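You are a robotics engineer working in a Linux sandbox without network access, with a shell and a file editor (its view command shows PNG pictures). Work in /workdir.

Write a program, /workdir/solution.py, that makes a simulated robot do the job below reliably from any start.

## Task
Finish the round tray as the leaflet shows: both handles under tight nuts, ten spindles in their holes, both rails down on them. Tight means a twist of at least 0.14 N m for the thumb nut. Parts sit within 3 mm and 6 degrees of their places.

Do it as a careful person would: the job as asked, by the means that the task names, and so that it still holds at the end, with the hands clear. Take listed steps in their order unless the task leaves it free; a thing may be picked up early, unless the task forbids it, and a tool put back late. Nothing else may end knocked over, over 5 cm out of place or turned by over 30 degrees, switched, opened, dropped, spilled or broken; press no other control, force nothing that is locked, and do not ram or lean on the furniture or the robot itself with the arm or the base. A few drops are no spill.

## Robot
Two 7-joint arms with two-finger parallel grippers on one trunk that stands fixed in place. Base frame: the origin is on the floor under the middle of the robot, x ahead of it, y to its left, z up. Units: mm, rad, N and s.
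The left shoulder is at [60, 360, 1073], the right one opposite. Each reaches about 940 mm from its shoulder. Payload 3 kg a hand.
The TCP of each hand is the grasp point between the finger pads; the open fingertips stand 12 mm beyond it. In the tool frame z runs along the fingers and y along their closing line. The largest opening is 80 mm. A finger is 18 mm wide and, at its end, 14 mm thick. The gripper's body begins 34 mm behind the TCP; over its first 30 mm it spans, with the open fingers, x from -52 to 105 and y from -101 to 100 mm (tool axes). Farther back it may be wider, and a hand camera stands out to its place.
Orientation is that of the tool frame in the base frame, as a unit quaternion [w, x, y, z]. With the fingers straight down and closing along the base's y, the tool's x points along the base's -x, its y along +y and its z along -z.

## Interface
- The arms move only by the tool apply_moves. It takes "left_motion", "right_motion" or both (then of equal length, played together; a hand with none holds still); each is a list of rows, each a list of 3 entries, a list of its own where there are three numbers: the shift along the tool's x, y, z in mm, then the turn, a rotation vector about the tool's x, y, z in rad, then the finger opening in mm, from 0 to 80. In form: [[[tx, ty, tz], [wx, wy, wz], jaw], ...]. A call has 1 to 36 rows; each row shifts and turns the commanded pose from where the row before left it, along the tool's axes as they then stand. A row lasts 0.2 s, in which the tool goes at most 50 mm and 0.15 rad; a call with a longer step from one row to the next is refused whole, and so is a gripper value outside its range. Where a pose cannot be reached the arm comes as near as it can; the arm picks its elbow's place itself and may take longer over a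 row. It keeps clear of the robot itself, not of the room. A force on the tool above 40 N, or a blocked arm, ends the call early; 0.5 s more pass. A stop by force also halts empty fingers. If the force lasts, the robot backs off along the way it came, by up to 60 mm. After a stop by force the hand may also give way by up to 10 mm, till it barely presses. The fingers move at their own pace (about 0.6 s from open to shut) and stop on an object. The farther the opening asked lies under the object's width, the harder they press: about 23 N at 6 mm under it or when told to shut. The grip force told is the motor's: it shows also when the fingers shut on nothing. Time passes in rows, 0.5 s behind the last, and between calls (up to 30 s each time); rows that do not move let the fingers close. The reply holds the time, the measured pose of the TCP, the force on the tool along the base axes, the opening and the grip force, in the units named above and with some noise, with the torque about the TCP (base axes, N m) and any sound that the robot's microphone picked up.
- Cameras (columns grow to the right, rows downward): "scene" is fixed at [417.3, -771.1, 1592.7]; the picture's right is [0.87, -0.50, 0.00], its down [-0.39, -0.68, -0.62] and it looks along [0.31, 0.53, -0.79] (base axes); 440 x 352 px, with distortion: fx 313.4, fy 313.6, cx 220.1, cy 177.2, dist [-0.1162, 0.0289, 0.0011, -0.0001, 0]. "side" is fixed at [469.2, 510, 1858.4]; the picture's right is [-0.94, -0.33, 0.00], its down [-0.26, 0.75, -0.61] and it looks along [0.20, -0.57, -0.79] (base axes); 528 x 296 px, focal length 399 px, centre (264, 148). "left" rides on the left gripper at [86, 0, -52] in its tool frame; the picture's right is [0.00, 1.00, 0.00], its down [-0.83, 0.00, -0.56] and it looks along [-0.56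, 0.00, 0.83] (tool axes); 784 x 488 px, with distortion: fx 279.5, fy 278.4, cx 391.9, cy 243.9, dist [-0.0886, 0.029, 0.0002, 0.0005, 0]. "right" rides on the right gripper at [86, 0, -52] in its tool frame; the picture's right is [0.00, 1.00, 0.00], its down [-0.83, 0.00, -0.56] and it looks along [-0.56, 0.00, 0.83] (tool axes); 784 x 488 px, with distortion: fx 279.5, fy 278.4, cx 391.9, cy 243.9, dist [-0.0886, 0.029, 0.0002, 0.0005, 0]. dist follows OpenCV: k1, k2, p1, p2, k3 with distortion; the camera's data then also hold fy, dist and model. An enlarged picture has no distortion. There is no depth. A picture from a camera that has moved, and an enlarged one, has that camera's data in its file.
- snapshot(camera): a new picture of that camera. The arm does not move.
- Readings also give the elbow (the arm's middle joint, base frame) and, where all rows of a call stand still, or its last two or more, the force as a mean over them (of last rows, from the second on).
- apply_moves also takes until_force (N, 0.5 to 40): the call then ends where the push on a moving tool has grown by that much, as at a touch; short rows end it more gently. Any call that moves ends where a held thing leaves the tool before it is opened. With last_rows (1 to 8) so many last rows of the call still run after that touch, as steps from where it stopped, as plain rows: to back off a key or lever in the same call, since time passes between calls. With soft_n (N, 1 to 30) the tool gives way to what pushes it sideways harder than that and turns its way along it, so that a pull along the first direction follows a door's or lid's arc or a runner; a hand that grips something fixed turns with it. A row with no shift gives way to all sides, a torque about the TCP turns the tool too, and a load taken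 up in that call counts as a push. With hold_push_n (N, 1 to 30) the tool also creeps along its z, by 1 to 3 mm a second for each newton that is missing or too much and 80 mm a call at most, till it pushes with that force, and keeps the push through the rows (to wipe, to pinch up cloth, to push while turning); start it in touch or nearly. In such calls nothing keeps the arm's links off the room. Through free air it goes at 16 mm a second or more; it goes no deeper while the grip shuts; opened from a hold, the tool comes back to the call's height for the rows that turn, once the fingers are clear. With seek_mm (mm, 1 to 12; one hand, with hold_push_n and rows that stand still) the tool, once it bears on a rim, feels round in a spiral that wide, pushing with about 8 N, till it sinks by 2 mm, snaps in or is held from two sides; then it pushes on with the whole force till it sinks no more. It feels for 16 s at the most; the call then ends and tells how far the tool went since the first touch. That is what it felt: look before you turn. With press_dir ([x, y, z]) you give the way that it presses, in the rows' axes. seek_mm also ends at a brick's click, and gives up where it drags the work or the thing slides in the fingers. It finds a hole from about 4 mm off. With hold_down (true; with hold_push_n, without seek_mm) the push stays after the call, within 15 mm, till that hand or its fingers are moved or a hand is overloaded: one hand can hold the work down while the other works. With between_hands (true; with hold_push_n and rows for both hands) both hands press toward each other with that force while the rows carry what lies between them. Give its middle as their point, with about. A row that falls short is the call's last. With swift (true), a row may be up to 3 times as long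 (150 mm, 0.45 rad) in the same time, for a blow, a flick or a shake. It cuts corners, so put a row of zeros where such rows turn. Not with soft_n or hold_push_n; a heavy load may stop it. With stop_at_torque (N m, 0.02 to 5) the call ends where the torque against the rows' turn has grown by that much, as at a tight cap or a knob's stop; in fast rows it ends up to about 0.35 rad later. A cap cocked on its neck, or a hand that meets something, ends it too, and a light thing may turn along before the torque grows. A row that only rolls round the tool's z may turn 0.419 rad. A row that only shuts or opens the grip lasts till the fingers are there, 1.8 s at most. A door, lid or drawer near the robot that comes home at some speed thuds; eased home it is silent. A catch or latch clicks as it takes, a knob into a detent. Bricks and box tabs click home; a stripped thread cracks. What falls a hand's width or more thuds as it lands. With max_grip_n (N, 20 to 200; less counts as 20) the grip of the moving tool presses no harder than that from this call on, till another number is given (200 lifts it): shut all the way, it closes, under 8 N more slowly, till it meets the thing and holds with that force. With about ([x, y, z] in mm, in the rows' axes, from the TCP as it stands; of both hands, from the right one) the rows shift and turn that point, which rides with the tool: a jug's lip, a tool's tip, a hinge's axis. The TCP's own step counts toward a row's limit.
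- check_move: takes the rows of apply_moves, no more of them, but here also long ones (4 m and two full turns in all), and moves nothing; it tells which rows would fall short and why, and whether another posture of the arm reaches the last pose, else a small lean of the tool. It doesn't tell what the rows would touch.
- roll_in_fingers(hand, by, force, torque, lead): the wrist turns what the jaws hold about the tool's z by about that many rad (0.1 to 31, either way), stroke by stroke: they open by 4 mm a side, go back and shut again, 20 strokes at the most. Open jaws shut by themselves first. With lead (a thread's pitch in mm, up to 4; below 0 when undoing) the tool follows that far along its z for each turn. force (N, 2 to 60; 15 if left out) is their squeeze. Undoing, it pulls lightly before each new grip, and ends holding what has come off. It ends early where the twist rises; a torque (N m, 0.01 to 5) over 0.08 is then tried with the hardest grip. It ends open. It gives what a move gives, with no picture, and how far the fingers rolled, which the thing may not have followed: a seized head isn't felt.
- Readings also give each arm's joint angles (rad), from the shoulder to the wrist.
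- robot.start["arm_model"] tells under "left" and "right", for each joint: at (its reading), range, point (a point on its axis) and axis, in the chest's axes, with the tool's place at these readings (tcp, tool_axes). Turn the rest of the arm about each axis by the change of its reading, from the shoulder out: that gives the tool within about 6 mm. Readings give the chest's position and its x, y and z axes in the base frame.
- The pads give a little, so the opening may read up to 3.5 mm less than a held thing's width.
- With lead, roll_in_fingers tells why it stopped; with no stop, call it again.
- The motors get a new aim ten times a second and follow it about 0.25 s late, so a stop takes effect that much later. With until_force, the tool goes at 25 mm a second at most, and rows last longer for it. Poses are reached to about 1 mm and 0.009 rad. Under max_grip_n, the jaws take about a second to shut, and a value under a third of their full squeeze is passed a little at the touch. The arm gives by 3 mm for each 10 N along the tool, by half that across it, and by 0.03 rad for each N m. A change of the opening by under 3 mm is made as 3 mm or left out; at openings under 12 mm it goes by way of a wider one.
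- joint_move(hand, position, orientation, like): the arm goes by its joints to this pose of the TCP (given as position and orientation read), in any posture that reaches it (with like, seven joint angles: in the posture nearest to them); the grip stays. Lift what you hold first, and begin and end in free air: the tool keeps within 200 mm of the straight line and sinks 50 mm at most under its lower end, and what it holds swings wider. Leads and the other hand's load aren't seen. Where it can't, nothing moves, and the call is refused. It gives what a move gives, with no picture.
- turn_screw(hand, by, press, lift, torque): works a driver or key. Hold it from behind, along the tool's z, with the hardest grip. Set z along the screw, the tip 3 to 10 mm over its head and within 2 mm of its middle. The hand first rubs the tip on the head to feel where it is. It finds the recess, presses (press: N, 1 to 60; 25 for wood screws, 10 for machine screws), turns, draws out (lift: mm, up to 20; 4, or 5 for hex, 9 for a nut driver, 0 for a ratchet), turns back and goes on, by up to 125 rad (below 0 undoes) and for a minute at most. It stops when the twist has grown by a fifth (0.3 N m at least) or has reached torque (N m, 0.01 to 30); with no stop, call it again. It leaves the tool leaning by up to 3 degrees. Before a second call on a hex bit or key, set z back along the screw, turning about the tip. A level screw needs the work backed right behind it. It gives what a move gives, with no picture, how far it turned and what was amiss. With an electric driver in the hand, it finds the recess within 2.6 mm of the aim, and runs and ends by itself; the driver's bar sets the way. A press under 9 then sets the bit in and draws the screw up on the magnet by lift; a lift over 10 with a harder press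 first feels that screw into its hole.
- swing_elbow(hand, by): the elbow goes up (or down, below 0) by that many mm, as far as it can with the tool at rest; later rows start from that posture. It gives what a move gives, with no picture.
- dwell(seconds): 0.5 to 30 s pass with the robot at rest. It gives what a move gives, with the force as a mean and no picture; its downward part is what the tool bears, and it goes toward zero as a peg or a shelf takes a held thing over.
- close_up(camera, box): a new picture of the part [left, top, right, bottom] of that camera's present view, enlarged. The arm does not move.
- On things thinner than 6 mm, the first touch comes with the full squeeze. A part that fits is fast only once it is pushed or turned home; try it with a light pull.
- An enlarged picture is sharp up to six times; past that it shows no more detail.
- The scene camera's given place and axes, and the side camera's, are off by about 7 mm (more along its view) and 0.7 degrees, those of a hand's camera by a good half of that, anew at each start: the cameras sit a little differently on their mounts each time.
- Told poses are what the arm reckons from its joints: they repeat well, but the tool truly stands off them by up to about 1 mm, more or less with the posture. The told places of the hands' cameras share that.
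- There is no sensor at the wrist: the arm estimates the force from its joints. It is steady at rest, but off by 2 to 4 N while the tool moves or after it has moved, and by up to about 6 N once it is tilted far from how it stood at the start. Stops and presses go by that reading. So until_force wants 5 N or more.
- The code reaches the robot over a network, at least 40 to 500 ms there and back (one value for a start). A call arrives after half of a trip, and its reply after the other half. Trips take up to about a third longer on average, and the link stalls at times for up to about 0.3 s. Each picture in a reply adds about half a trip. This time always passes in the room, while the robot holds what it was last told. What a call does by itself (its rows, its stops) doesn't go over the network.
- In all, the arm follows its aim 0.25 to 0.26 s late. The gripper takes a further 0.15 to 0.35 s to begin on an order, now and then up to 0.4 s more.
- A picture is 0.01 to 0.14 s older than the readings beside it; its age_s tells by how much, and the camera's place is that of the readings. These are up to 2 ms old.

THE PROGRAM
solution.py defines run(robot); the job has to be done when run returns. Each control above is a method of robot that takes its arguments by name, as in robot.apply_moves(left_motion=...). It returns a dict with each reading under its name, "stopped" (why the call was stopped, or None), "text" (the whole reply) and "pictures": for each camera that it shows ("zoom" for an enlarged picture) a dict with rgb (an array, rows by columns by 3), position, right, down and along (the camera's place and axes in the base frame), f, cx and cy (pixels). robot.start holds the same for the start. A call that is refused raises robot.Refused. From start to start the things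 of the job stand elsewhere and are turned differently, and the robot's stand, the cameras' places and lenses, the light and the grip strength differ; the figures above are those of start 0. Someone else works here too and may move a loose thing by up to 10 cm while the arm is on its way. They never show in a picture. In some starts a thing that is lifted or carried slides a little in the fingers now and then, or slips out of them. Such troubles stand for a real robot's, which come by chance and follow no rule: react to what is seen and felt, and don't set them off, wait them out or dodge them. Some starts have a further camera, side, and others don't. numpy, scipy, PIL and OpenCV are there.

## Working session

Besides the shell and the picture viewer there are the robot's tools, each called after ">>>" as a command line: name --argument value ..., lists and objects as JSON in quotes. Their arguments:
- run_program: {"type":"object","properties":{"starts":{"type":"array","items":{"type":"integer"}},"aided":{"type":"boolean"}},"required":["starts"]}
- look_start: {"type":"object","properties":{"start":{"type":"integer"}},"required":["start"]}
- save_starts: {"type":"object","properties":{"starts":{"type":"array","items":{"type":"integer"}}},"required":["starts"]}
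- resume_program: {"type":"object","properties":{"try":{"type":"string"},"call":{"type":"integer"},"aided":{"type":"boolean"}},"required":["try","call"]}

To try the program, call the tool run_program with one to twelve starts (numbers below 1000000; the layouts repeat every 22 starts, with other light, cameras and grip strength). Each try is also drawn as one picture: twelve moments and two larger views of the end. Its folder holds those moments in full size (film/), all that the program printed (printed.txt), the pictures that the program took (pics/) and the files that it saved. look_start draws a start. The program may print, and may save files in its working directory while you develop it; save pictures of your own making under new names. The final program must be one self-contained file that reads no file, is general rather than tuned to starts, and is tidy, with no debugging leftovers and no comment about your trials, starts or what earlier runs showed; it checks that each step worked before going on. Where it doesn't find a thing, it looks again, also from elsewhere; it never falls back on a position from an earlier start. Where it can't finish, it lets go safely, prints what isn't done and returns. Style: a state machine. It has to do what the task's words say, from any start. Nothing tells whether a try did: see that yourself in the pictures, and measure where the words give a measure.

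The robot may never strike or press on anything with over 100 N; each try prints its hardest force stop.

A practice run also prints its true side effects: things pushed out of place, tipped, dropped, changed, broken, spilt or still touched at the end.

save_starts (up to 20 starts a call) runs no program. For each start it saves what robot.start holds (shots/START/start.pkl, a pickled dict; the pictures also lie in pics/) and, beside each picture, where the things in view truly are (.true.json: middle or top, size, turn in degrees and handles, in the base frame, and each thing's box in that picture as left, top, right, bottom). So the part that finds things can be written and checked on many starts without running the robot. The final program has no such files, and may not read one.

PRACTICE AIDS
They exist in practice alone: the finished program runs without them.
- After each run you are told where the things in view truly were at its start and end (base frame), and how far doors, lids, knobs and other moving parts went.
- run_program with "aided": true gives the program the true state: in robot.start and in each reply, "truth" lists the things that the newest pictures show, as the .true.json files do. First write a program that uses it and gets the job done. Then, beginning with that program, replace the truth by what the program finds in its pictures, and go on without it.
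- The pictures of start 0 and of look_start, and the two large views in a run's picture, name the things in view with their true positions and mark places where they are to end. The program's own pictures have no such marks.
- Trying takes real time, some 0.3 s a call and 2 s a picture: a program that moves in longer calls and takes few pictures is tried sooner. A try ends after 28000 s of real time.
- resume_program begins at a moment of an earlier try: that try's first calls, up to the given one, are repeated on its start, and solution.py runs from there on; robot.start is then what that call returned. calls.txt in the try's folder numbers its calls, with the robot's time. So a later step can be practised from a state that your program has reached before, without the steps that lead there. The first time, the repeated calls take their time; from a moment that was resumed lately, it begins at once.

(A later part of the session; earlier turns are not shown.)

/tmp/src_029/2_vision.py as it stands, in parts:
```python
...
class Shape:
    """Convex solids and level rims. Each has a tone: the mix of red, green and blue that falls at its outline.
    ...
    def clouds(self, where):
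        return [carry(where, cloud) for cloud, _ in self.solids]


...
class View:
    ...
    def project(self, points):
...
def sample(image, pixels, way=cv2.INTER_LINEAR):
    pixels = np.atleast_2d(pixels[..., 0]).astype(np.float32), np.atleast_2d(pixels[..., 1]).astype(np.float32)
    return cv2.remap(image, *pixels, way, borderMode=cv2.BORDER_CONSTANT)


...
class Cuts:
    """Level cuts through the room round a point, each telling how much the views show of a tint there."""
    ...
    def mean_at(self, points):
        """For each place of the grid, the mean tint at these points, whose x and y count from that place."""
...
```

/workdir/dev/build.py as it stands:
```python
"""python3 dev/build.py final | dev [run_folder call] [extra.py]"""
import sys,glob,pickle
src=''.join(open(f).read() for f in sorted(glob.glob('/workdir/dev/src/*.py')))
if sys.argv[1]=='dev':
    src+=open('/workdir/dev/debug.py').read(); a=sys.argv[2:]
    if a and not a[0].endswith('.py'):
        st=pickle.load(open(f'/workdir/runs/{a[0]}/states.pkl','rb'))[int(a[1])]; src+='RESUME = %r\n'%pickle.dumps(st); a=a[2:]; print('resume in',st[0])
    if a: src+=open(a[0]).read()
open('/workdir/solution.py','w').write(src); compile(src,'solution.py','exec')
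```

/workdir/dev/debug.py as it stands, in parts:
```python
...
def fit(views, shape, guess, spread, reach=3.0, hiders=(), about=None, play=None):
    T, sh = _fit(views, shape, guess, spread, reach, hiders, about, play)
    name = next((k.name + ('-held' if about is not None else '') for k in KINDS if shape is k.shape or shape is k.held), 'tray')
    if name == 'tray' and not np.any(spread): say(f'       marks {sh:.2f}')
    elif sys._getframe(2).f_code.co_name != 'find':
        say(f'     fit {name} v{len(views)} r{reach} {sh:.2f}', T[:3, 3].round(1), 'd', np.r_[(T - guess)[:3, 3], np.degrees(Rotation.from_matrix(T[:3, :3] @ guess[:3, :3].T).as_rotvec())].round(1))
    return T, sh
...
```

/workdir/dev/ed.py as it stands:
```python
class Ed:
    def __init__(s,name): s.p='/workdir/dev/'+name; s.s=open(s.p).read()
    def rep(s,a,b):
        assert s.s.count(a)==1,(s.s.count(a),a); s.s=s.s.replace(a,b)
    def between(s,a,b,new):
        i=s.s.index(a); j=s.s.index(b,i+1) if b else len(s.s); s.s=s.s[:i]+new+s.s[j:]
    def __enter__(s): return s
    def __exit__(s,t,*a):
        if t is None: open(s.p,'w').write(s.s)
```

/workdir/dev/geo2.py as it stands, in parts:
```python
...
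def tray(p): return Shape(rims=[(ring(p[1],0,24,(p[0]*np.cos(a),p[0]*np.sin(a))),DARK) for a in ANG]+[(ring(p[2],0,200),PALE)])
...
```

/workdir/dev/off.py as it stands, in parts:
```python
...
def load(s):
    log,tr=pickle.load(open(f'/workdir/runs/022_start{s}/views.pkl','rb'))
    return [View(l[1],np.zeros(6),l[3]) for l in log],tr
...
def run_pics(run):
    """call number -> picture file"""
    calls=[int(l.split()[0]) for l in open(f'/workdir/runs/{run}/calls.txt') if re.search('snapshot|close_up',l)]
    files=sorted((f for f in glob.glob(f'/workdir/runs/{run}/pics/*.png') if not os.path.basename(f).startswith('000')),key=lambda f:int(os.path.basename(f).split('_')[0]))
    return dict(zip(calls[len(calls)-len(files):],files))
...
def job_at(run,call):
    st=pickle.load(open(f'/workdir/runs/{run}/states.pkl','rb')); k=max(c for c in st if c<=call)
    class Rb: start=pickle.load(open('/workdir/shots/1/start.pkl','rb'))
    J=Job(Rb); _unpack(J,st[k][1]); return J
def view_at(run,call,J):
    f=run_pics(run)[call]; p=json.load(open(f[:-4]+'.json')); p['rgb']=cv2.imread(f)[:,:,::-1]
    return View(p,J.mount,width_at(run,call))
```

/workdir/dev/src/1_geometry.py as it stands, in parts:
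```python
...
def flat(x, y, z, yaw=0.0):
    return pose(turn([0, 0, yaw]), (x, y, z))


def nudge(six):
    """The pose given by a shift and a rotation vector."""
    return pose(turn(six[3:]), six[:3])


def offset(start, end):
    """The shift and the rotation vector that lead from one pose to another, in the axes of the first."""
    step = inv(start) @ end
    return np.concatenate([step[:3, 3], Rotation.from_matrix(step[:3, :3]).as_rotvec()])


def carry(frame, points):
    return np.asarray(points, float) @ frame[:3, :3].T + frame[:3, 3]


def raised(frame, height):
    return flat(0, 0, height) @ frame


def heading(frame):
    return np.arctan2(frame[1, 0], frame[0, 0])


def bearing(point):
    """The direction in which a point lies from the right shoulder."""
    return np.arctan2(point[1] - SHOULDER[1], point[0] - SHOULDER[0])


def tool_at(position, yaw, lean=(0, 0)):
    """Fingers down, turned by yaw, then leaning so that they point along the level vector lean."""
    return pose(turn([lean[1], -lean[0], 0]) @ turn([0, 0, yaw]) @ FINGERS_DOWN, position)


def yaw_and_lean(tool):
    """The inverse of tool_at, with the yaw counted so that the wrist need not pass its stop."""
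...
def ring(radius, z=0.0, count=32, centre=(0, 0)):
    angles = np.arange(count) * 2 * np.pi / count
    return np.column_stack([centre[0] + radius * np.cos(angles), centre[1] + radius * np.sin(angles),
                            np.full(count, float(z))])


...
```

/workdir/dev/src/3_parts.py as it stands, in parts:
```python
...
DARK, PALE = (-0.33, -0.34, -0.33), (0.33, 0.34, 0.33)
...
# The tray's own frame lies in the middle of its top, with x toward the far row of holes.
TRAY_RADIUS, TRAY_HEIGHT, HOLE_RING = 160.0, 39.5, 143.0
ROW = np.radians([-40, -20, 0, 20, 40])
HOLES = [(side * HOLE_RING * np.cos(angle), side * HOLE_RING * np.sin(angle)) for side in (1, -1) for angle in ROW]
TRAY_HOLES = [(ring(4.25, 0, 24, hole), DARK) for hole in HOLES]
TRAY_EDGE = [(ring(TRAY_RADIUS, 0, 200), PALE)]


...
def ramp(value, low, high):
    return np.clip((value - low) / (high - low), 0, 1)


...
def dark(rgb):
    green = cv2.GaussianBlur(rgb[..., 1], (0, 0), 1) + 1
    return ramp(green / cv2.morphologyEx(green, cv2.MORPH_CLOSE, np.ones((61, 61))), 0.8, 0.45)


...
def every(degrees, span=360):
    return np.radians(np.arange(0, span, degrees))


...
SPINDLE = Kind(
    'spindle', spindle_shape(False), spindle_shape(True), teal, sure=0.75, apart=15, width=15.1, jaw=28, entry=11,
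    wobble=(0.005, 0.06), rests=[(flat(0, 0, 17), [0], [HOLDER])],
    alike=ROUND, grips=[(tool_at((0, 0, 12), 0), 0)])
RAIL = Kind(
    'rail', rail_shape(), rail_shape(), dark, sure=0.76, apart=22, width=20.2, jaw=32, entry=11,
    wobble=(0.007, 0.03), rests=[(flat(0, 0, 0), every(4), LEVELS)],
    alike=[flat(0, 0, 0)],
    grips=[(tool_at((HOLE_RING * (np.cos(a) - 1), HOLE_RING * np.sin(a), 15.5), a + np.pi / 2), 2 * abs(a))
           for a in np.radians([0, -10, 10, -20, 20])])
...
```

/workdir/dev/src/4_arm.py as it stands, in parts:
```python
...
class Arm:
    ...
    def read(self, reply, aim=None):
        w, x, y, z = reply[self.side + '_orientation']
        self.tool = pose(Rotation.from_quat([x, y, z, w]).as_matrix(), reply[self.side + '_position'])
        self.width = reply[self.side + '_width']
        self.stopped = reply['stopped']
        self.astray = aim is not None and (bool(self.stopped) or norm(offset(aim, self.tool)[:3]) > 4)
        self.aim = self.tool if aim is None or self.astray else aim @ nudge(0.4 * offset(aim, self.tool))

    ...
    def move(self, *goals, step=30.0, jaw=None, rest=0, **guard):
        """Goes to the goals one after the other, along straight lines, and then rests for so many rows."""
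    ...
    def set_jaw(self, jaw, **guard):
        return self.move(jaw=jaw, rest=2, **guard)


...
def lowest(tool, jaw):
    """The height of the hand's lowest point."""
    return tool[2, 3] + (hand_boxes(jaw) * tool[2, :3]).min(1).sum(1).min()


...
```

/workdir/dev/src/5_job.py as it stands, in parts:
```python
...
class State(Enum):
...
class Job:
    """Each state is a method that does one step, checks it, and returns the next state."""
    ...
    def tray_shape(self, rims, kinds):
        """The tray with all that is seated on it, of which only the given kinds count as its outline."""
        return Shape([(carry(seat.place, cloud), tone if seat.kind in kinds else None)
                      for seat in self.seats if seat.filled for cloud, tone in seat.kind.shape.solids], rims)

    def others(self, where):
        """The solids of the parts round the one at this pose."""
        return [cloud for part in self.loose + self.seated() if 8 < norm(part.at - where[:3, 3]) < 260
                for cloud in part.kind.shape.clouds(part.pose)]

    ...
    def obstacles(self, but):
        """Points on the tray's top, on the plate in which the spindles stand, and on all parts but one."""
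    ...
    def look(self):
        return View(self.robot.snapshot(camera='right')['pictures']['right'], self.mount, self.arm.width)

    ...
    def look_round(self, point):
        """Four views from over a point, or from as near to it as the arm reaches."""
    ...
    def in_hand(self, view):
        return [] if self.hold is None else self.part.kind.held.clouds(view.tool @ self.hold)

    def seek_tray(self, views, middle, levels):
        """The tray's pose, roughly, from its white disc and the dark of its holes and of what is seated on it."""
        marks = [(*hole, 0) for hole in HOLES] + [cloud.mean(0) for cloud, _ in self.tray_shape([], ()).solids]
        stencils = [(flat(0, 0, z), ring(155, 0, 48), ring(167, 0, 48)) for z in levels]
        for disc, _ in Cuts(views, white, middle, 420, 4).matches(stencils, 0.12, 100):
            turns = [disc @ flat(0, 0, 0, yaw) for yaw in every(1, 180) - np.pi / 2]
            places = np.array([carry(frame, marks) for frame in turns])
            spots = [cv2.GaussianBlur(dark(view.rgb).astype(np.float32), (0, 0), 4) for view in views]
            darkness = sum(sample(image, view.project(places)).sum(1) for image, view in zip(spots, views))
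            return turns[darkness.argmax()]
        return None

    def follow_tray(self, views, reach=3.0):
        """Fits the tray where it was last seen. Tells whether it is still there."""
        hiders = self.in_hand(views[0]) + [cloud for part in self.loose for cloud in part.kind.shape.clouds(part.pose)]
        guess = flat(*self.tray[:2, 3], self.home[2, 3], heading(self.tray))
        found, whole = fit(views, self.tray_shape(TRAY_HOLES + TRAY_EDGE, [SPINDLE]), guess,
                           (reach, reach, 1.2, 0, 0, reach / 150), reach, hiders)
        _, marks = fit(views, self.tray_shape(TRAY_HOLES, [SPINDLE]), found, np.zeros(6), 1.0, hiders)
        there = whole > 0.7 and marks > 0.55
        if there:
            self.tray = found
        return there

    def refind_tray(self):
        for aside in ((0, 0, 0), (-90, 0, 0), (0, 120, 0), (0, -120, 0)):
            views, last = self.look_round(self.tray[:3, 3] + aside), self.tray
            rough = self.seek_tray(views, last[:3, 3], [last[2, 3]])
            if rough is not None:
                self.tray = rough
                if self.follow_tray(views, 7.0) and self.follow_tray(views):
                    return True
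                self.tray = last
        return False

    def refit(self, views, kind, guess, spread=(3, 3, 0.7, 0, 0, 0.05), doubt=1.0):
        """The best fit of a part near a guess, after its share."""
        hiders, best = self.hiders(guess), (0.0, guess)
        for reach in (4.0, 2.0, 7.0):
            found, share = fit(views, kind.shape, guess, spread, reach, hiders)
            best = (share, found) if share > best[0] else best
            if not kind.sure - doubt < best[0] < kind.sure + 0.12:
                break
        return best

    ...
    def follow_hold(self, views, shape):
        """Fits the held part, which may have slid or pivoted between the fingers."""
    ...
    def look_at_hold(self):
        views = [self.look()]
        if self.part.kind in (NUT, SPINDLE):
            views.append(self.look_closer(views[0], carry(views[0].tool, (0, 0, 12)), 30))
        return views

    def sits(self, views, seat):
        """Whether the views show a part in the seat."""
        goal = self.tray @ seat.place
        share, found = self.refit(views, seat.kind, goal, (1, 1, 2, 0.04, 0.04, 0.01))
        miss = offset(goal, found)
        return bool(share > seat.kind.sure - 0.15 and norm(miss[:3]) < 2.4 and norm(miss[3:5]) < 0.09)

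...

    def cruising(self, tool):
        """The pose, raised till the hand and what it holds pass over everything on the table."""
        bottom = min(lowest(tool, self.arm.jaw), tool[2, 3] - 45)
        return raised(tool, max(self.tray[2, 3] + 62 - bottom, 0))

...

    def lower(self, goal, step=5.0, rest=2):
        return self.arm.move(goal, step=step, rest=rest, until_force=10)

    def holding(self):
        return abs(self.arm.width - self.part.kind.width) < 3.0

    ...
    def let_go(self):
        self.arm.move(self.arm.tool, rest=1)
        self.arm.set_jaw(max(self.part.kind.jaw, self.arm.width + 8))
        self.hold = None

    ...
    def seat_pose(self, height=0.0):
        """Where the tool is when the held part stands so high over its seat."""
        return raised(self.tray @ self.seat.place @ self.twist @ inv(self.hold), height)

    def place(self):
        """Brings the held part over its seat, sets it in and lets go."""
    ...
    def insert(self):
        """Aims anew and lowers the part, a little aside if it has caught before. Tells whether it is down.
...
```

```bash
cd /workdir && cp -r dev/src dev/src_037 && cat > /tmp/e1.py <<'E'
exec(open('/workdir/dev/ed.py').read())
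with Ed('src/3_parts.py') as e:
    e.rep("TRAY_RADIUS, TRAY_HEIGHT, HOLE_RING = 160.0, 39.5, 143.0","TRAY_RADIUS, TRAY_HEIGHT, HOLE_RING, STUD_HEIGHT = 160.0, 39.5, 143.0, 16.0")
    e.rep("TRAY_HOLES = [(ring(4.25, 0, 24, hole), DARK) for hole in HOLES]\n","TRAY_HOLES = [(ring(4.25, 0, 24, hole), DARK) for hole in HOLES]\nONE_HOLE = Shape(rims=[(ring(4.25, 0, 24), DARK)])\n")
with Ed('src/5_job.py') as e:
    e.between("    def seek_tray(","    def follow_tray(",'''    def seek_tray(self, views, middle, levels):
        """The tray's pose, roughly, from its pale rim and the dark of its holes and of what is seated on it."""
        cuts = Cuts(views, white, middle, 420, 4)
        rims = np.array([np.mean([ramp(cuts.mean_at([inner]) - cuts.mean_at([outer]), 0.02, 0.1)
                                  for inner, outer in zip(ring(155, z, 60), ring(165, z, 60))], axis=0)
                         for z in levels])
        level, *spot = np.unravel_index(rims.argmax(), rims.shape)
        if rims.max() < 0.45:
            return None
        marks = [(*hole, 0) for hole in HOLES] + [cloud.mean(0) for cloud, _ in self.tray_shape([], ()).solids]
        turns = [flat(*cuts.grid[tuple(spot)], levels[level], yaw) for yaw in every(1, 180) - np.pi / 2]
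        places = np.array([carry(frame, marks) for frame in turns])
        spots = [cv2.GaussianBlur(dark(view.rgb).astype(np.float32), (0, 0), 4) for view in views]
        return turns[sum(sample(image, view.project(places)).sum(1) for image, view in zip(spots, views)).argmax()]

''')
    e.between("    def refind_tray(","    def refit(",'''    def follow_hole(self, view):
        """Sets the tray's place by the hole that is to be filled, since the spindles round it may lean."""
        hole = self.tray @ flat(*self.seat.place[:2, 3], 0)
        found, share = fit([view], ONE_HOLE, hole, (1.5, 1.5, 0, 0, 0, 0), 2.0, self.in_hand(view) + self.others(hole))
        if share > 0.8:
            self.tray = flat(*(found - hole)[:3, 3]) @ self.tray

    def refind_tray(self):
        last = self.tray
        for aside in ((0, 0, 0), (-90, 0, 0), (0, 120, 0), (0, -120, 0)):
            views = self.look_round(last[:3, 3] + aside)
            for self.tray in (self.seek_tray(views, last[:3, 3], [last[2, 3]]), last):
                if self.tray is not None and self.follow_tray(views, 7.0) and self.follow_tray(views):
                    return True
        return False

''')
    e.rep("""                return False
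            beside = flat(""","""                return False
            if kind is SPINDLE:
                self.follow_hole(views[0])
            beside = flat(""")
    e.between("    def cruising(","    def lower(",'''    def cruising(self, tool, top):
        """The pose, raised till the hand and what it holds pass over the height top."""
        held = [] if self.hold is None else self.part.kind.held.clouds(tool @ self.hold)
        bottom = min([lowest(tool, self.arm.jaw)] + [cloud[:, 2].min() for cloud in held])
        return raised(tool, max(top + 18 - bottom, 0))

    def travel(self, goal, jaw=None):
        """Goes up, and then over the goal. A part is carried no higher than its way needs."""
        top = self.tray[2, 3] + 76
        if self.hold is not None:
            way = np.linspace(self.arm.aim[:2, 3], goal[:2, 3], 20)
            points = self.obstacles(self.part)
            top = points[norm(points[:, None, :2] - way, axis=2).min(1) < 135, 2].max(initial=top - 76 + STUD_HEIGHT)
        over = self.cruising(self.arm.aim, top)
        if over[2, 3] > self.arm.aim[2, 3] + 3 and not self.arm.move(over, step=18):
            return False
        return self.arm.move(self.cruising(goal, top), jaw=jaw, rest=3)

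''')
E
python3 /tmp/e1.py; cat > /tmp/t1.py <<'E'
exec(open('/workdir/dev/off.py').read())
import builtins
_arg=np.unravel_index
for run in sorted(glob.glob('/workdir/runs/03[47]_start*')):
    run=os.path.basename(run); st=pickle.load(open(f'/workdir/runs/{run}/states.pkl','rb')); P=run_pics(run); ks=sorted(st); out=[]
    home=job_at(run,30).home
    for k,nk in zip(ks,ks[1:]):
        c=[c for c in P if k<c<=nk]; name=st[k][0]
        if name not in('FIND_TRAY','SLIDE_TRAY','CALIBRATE','INSPECT'): continue
        J=job_at(run,k); true=job_at(run,nk).tray
        if name=='FIND_TRAY': V=[view_at(run,x,J) for x in c[:2]]; a=((750,-300),1053-np.arange(150,420,8)); true=home
        elif name=='CALIBRATE': V=[view_at(run,x,J) for x in c[:4]]; a=(J.tray[:3,3],J.tray[2,3]+np.arange(-24,25,4)); true=home
        else: V=[view_at(run,x,J) for x in (c[2:6] if name=='SLIDE_TRAY' else c[:4])]; a=(J.tray[:3,3],[J.tray[2,3]])
        if len(V)<2: continue
        sc=[]
        class NP:
            def __getattr__(s,n): return getattr(builtins.__import__('numpy'),n)
        t=time.time(); r=J.seek_tray(V,*a)
        cuts=Cuts(V,white,a[0],420,4); z=r[2,3] if r is not None else a[1][0]
        R=np.mean([ramp(cuts.mean_at([i])-cuts.mean_at([o]),.02,.1) for i,o in zip(ring(155,z,60),ring(165,z,60))],0)
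        far=norm(cuts.grid-true[:2,3],axis=-1)>25
        out.append('%s %s %.2f/%.2f'%(name[:2],'None' if r is None else '%.0f,%.0f,%.0f°'%(norm((r-true)[:2,3]),(r-true)[2,3],np.degrees(heading(r)-heading(true))),R.max(),R[far].max()))
    print(run[4:],' | '.join(out),flush=True)
E
python3 /tmp/t1.py
```

```text
start29 FI 8,-1,-1° 1.00/0.37 | CA 2,-5,-1° 0.99/0.48 | SL 4,0,-1° 0.94/0.44 | SL 2,0,-2° 0.78/0.45 | IN 4,1,0° 0.65/0.47
start30 FI 10,8,-1° 1.00/0.42 | CA 1,0,0° 1.00/0.50 | SL 2,0,-1° 0.96/0.48
start31 FI 8,-1,-1° 1.00/0.36 | CA 2,-5,-0° 1.00/0.46 | SL 3,0,-1° 0.96/0.46 | SL 1,1,1° 0.78/0.48
start32 FI 2,-1,-2° 1.00/0.42 | CA 2,-5,-1° 1.00/0.47 | SL 1,1,-0° 0.96/0.43 | SL 3,0,-0° 0.77/0.50 | IN 4,0,-0° 0.70/0.52
start33 FI 7,-1,-0° 1.00/0.37 | CA 2,-5,1° 1.00/0.47 | SL 4,-0,-1° 0.96/0.49 | SL 4,-0,-0° 0.84/0.52 | SL 4,-0,-0° 0.77/0.47 | SL 4,0,-0° 0.84/0.50 | SL 4,-0,-0° 0.76/0.49 | SL 0,-0,-0° 0.84/0.53 | SL 4,0,-0° 0.76/0.45 | SL 0,0,-0° 0.85/0.52 | IN 0,0,-0° 0.77/0.50
start34 FI 6,-9,-1° 1.00/0.36 | CA 2,-5,0° 0.98/0.45
start35 FI 5,-1,-0° 1.00/0.34 | CA 1,-5,-0° 1.00/0.44 | SL 1,0,0° 0.96/0.40 | SL 3,0,-1° 0.85/0.51
start36 FI 3,-2,-1° 1.00/0.40 | CA 1,-6,-1° 1.00/0.53
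start37 FI 2,-1,-0° 1.00/0.34 | CA 2,-5,-0° 1.00/0.42 | SL 2,0,-1° 0.96/0.39 | SL 2,0,-1° 0.76/0.44 | IN 4,1,0° 0.63/0.44
start38 FI 9,-1,0° 1.00/0.36 | CA 1,-1,1° 0.97/0.46 | SL 1,-0,-1° 0.96/0.44 | SL 3,-1,0° 0.78/0.47
start39 FI 6,-1,0° 1.00/0.35 | CA 2,-1,0° 1.00/0.38 | SL 4,-0,-0° 0.95/0.36 | SL 1,-0,1° 0.77/0.45
start40 FI 8,7,1° 1.00/0.38 | CA 2,-1,1° 1.00/0.47 | SL 3,0,-1° 0.95/0.47
start41 FI 6,-0,-1° 1.00/0.40 | CA 2,-4,0° 1.00/0.47 | SL 2,-0,-0° 0.97/0.53 | SL 5,0,-4° 0.81/0.56
start42 FI 7,-1,0° 1.00/0.36 | CA 1,-5,0° 1.00/0.34 | SL 1,0,-0° 0.95/0.37 | SL 3,-0,0° 0.76/0.41 | IN 4,1,0° 0.65/0.45
start43 FI 2,-0,-0° 1.00/0.41 | CA 2,-4,-0° 1.00/0.44
start44 FI 4,-0,-0° 1.00/0.41 | CA 3,-8,-0° 1.00/0.43 | SL 1,-0,-1° 0.95/0.41 | SL 4,0,0° 0.77/0.48 | IN 4,0,0° 0.66/0.45
```

```bash
cd /workdir && sed -i 's/if rims.max() < 0.45:/if rims.max() < 0.55:/' dev/src/5_job.py && cat > /tmp/x4.py <<'E'
_out = open('cyc.txt', 'w'); PH = dict(p=0); DROPS = []
def out(*a): print(*a, file=_out, flush=True)
def probe(job, rng):
    arm = job.arm; res = []
    arm.move(tool_at((650, -270, 950), 1.5), rest=2)
    spots = [(610, -270, 800), (630, -360, 800), (630, -180, 800), (820, -270, 800), (650, 0, 745), (760, -580, 745), (600, -80, 740), (740, -270, 790), (780, -60, 745), (600, -450, 740)]
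    for n in range(70):
        at = np.array(spots[rng.integers(len(spots))], float); yaw = bearing(at) + rng.uniform(-2.0, 3.7); m = rng.choice([-1.5, -1.2, -1.0, -0.6, 0.6, 0.9])
        goal = tool_at(at, yaw) @ nudge([0, 0, 0, 0, m, 0]); y2, lean = yaw_and_lean(goal)
        a = np.hstack([arm.aim[:3, 3], *yaw_and_lean(arm.aim)]); b = np.hstack([at + (0, 0, 100), y2, lean]); c = np.hstack([at, y2, lean])
        rows, aim = [], arm.aim
        for p in [*np.linspace(a, b, 25)[1:], *np.linspace(b, c, 4)[1:]]:
            s = offset(aim, tool_at(p[:3], p[3], p[4:])); rows.append([s[:3].tolist(), s[3:].tolist(), 30.0]); aim = aim @ nudge(s)
        try: r = job.robot._r.check_move(right_motion=rows); r = {k: v for k, v in r.items() if k not in ('pictures', 'truth')}
        except job.robot.Refused as e: r = dict(text='REFUSED ' + str(e))
        res.append((at, yaw, m, goal, r))
    pickle.dump(res, open('probe.pkl', 'wb'))
def cycles(job, rng):
    arm = job.arm; last = {}; rd = arm.read
    def read(reply, aim=None): last['t'] = last.get('t', '') + ('H' if 'heard' in reply['text'] else ''); last['f'] = np.array(reply['right_ft_force']); rd(reply, aim)
    arm.read = read; job.seat.filled = False
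    for n in range(34):
        goal = job.tray @ job.seat.place @ job.twist @ job.grip
        arm.move(goal, step=2, rest=1, jaw=32); arm.set_jaw(0); job.hold = inv(job.grip)
        if not job.holding(): out('LOST'); break
        way = 'PG'[rng.integers(2)]; last['t'] = ''
        arm.move(raised(goal, 18), step=3, rest=2)
        v = job.look_at_hold()
        if not (job.follow_hold(v, RAIL.held) and job.follow_tray(v, 2.0)): out('UNSEEN', last['t']); break
        b = flat(*rng.uniform(-.4, .4, 2), 0); z0 = job.seat_pose()[2, 3]
        ok = arm.move(b @ job.seat_pose(13), step=4, rest=1) and arm.move(b @ job.seat_pose(2), step=1.2, until_force=7); a = last['t']; z1 = arm.tool[2, 3] - z0
        if ok and way == 'P': arm.move(raised(arm.aim, -7), step=0.4, until_force=5)
        elif ok: arm.move(b @ job.seat_pose(0.8), step=0.6, rest=1, until_force=5)
        z2 = arm.tool[2, 3] - z0; st = (arm.stopped or '-')[8:30]; c = last['t']; w = arm.width
        if z2 > 3 and job.holding(): out(way, 'CAUGHT %.1f' % z2); arm.move(raised(arm.tool, 5), step=2); job.insert()
        job.let_go(); good = job.sits([job.look()], job.seat)
        out(way, '%.1f %.1f' % (z1, z2), st, w, repr((a, c, last['t'])), 'ok' if good else 'BAD')
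        if not good: break
    del arm.read; job.hold = None; arm.move(raised(arm.tool, 40), step=5, jaw=32); job.seat.filled = True
_place = Job.place
def place(self):
    if PH['p'] < 2: return _place(self)
    rng = PH['rng']; arm = self.arm; mv = arm.move; calls = []
    arm.move = lambda goal, **k: (calls.append((goal, k)), True)[1]
    self.travel(self.seat_pose()); del arm.move
    up, over = calls[0][0], calls[-1][0]; f = rng.uniform(-0.5, 1.1); jaw = self.part.kind.jaw + 10
    if f < 0: mv(raised(arm.aim, (up - arm.aim)[2, 3] * -2 * f), step=18); at = arm.tool[:3, 3]; arm.set_jaw(jaw)
    else:
        mv(up, step=18); a, b = (np.hstack([T[:3, 3], *yaw_and_lean(T)]) for T in (arm.aim, over)); p = a + min(f, 1) * 0.8 * (b - a)
        mv(tool_at(p[:3], p[3], p[4:])); at = arm.tool[:3, 3]; mv(over, jaw=jaw, rest=2)
    self.hold = None; c0 = _n['calls']; self.look_round(at)
    DROPS.append((self.seat.name, f, at, c0, _n['truth'])); pickle.dump(DROPS, open('drops.pkl', 'wb'))
    self.seat.done = True
    return State.CHOOSE
Job.place = place
Job.tray_shift = lambda self: None
def HOOK(job, state):
    if state is State.CHOOSE and PH['p'] == 0:
        PH['p'] = 1; PH['rng'] = np.random.default_rng(int(abs(job.mount[0]) * 1e6)); probe(job, PH['rng'])
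        for s in job.seats[:12]: s.done = True
    if state is State.CHECK and job.seat.kind is RAIL:
        cycles(job, PH['rng']); job.seat.done = True; PH['p'] = 2
        job.seats = [job.seats[k] for k in (2, 3, 4, 5, 0, 1, 6, 7, 8, 9, 11, 12, 13, 14, 15, 16, 17)]
        for s in job.seats[:11]:
            s.done = False
            if s.place[0, 3] > 0: s.place[0, 3] -= 70
        job.leads = [job.tray[:3, 3]]; job.seat = None
        return State.SEARCH
    if state is State.INSPECT: return None
    return state
E
python3 dev/build.py dev /tmp/x4.py
```

```text
(no output)
```

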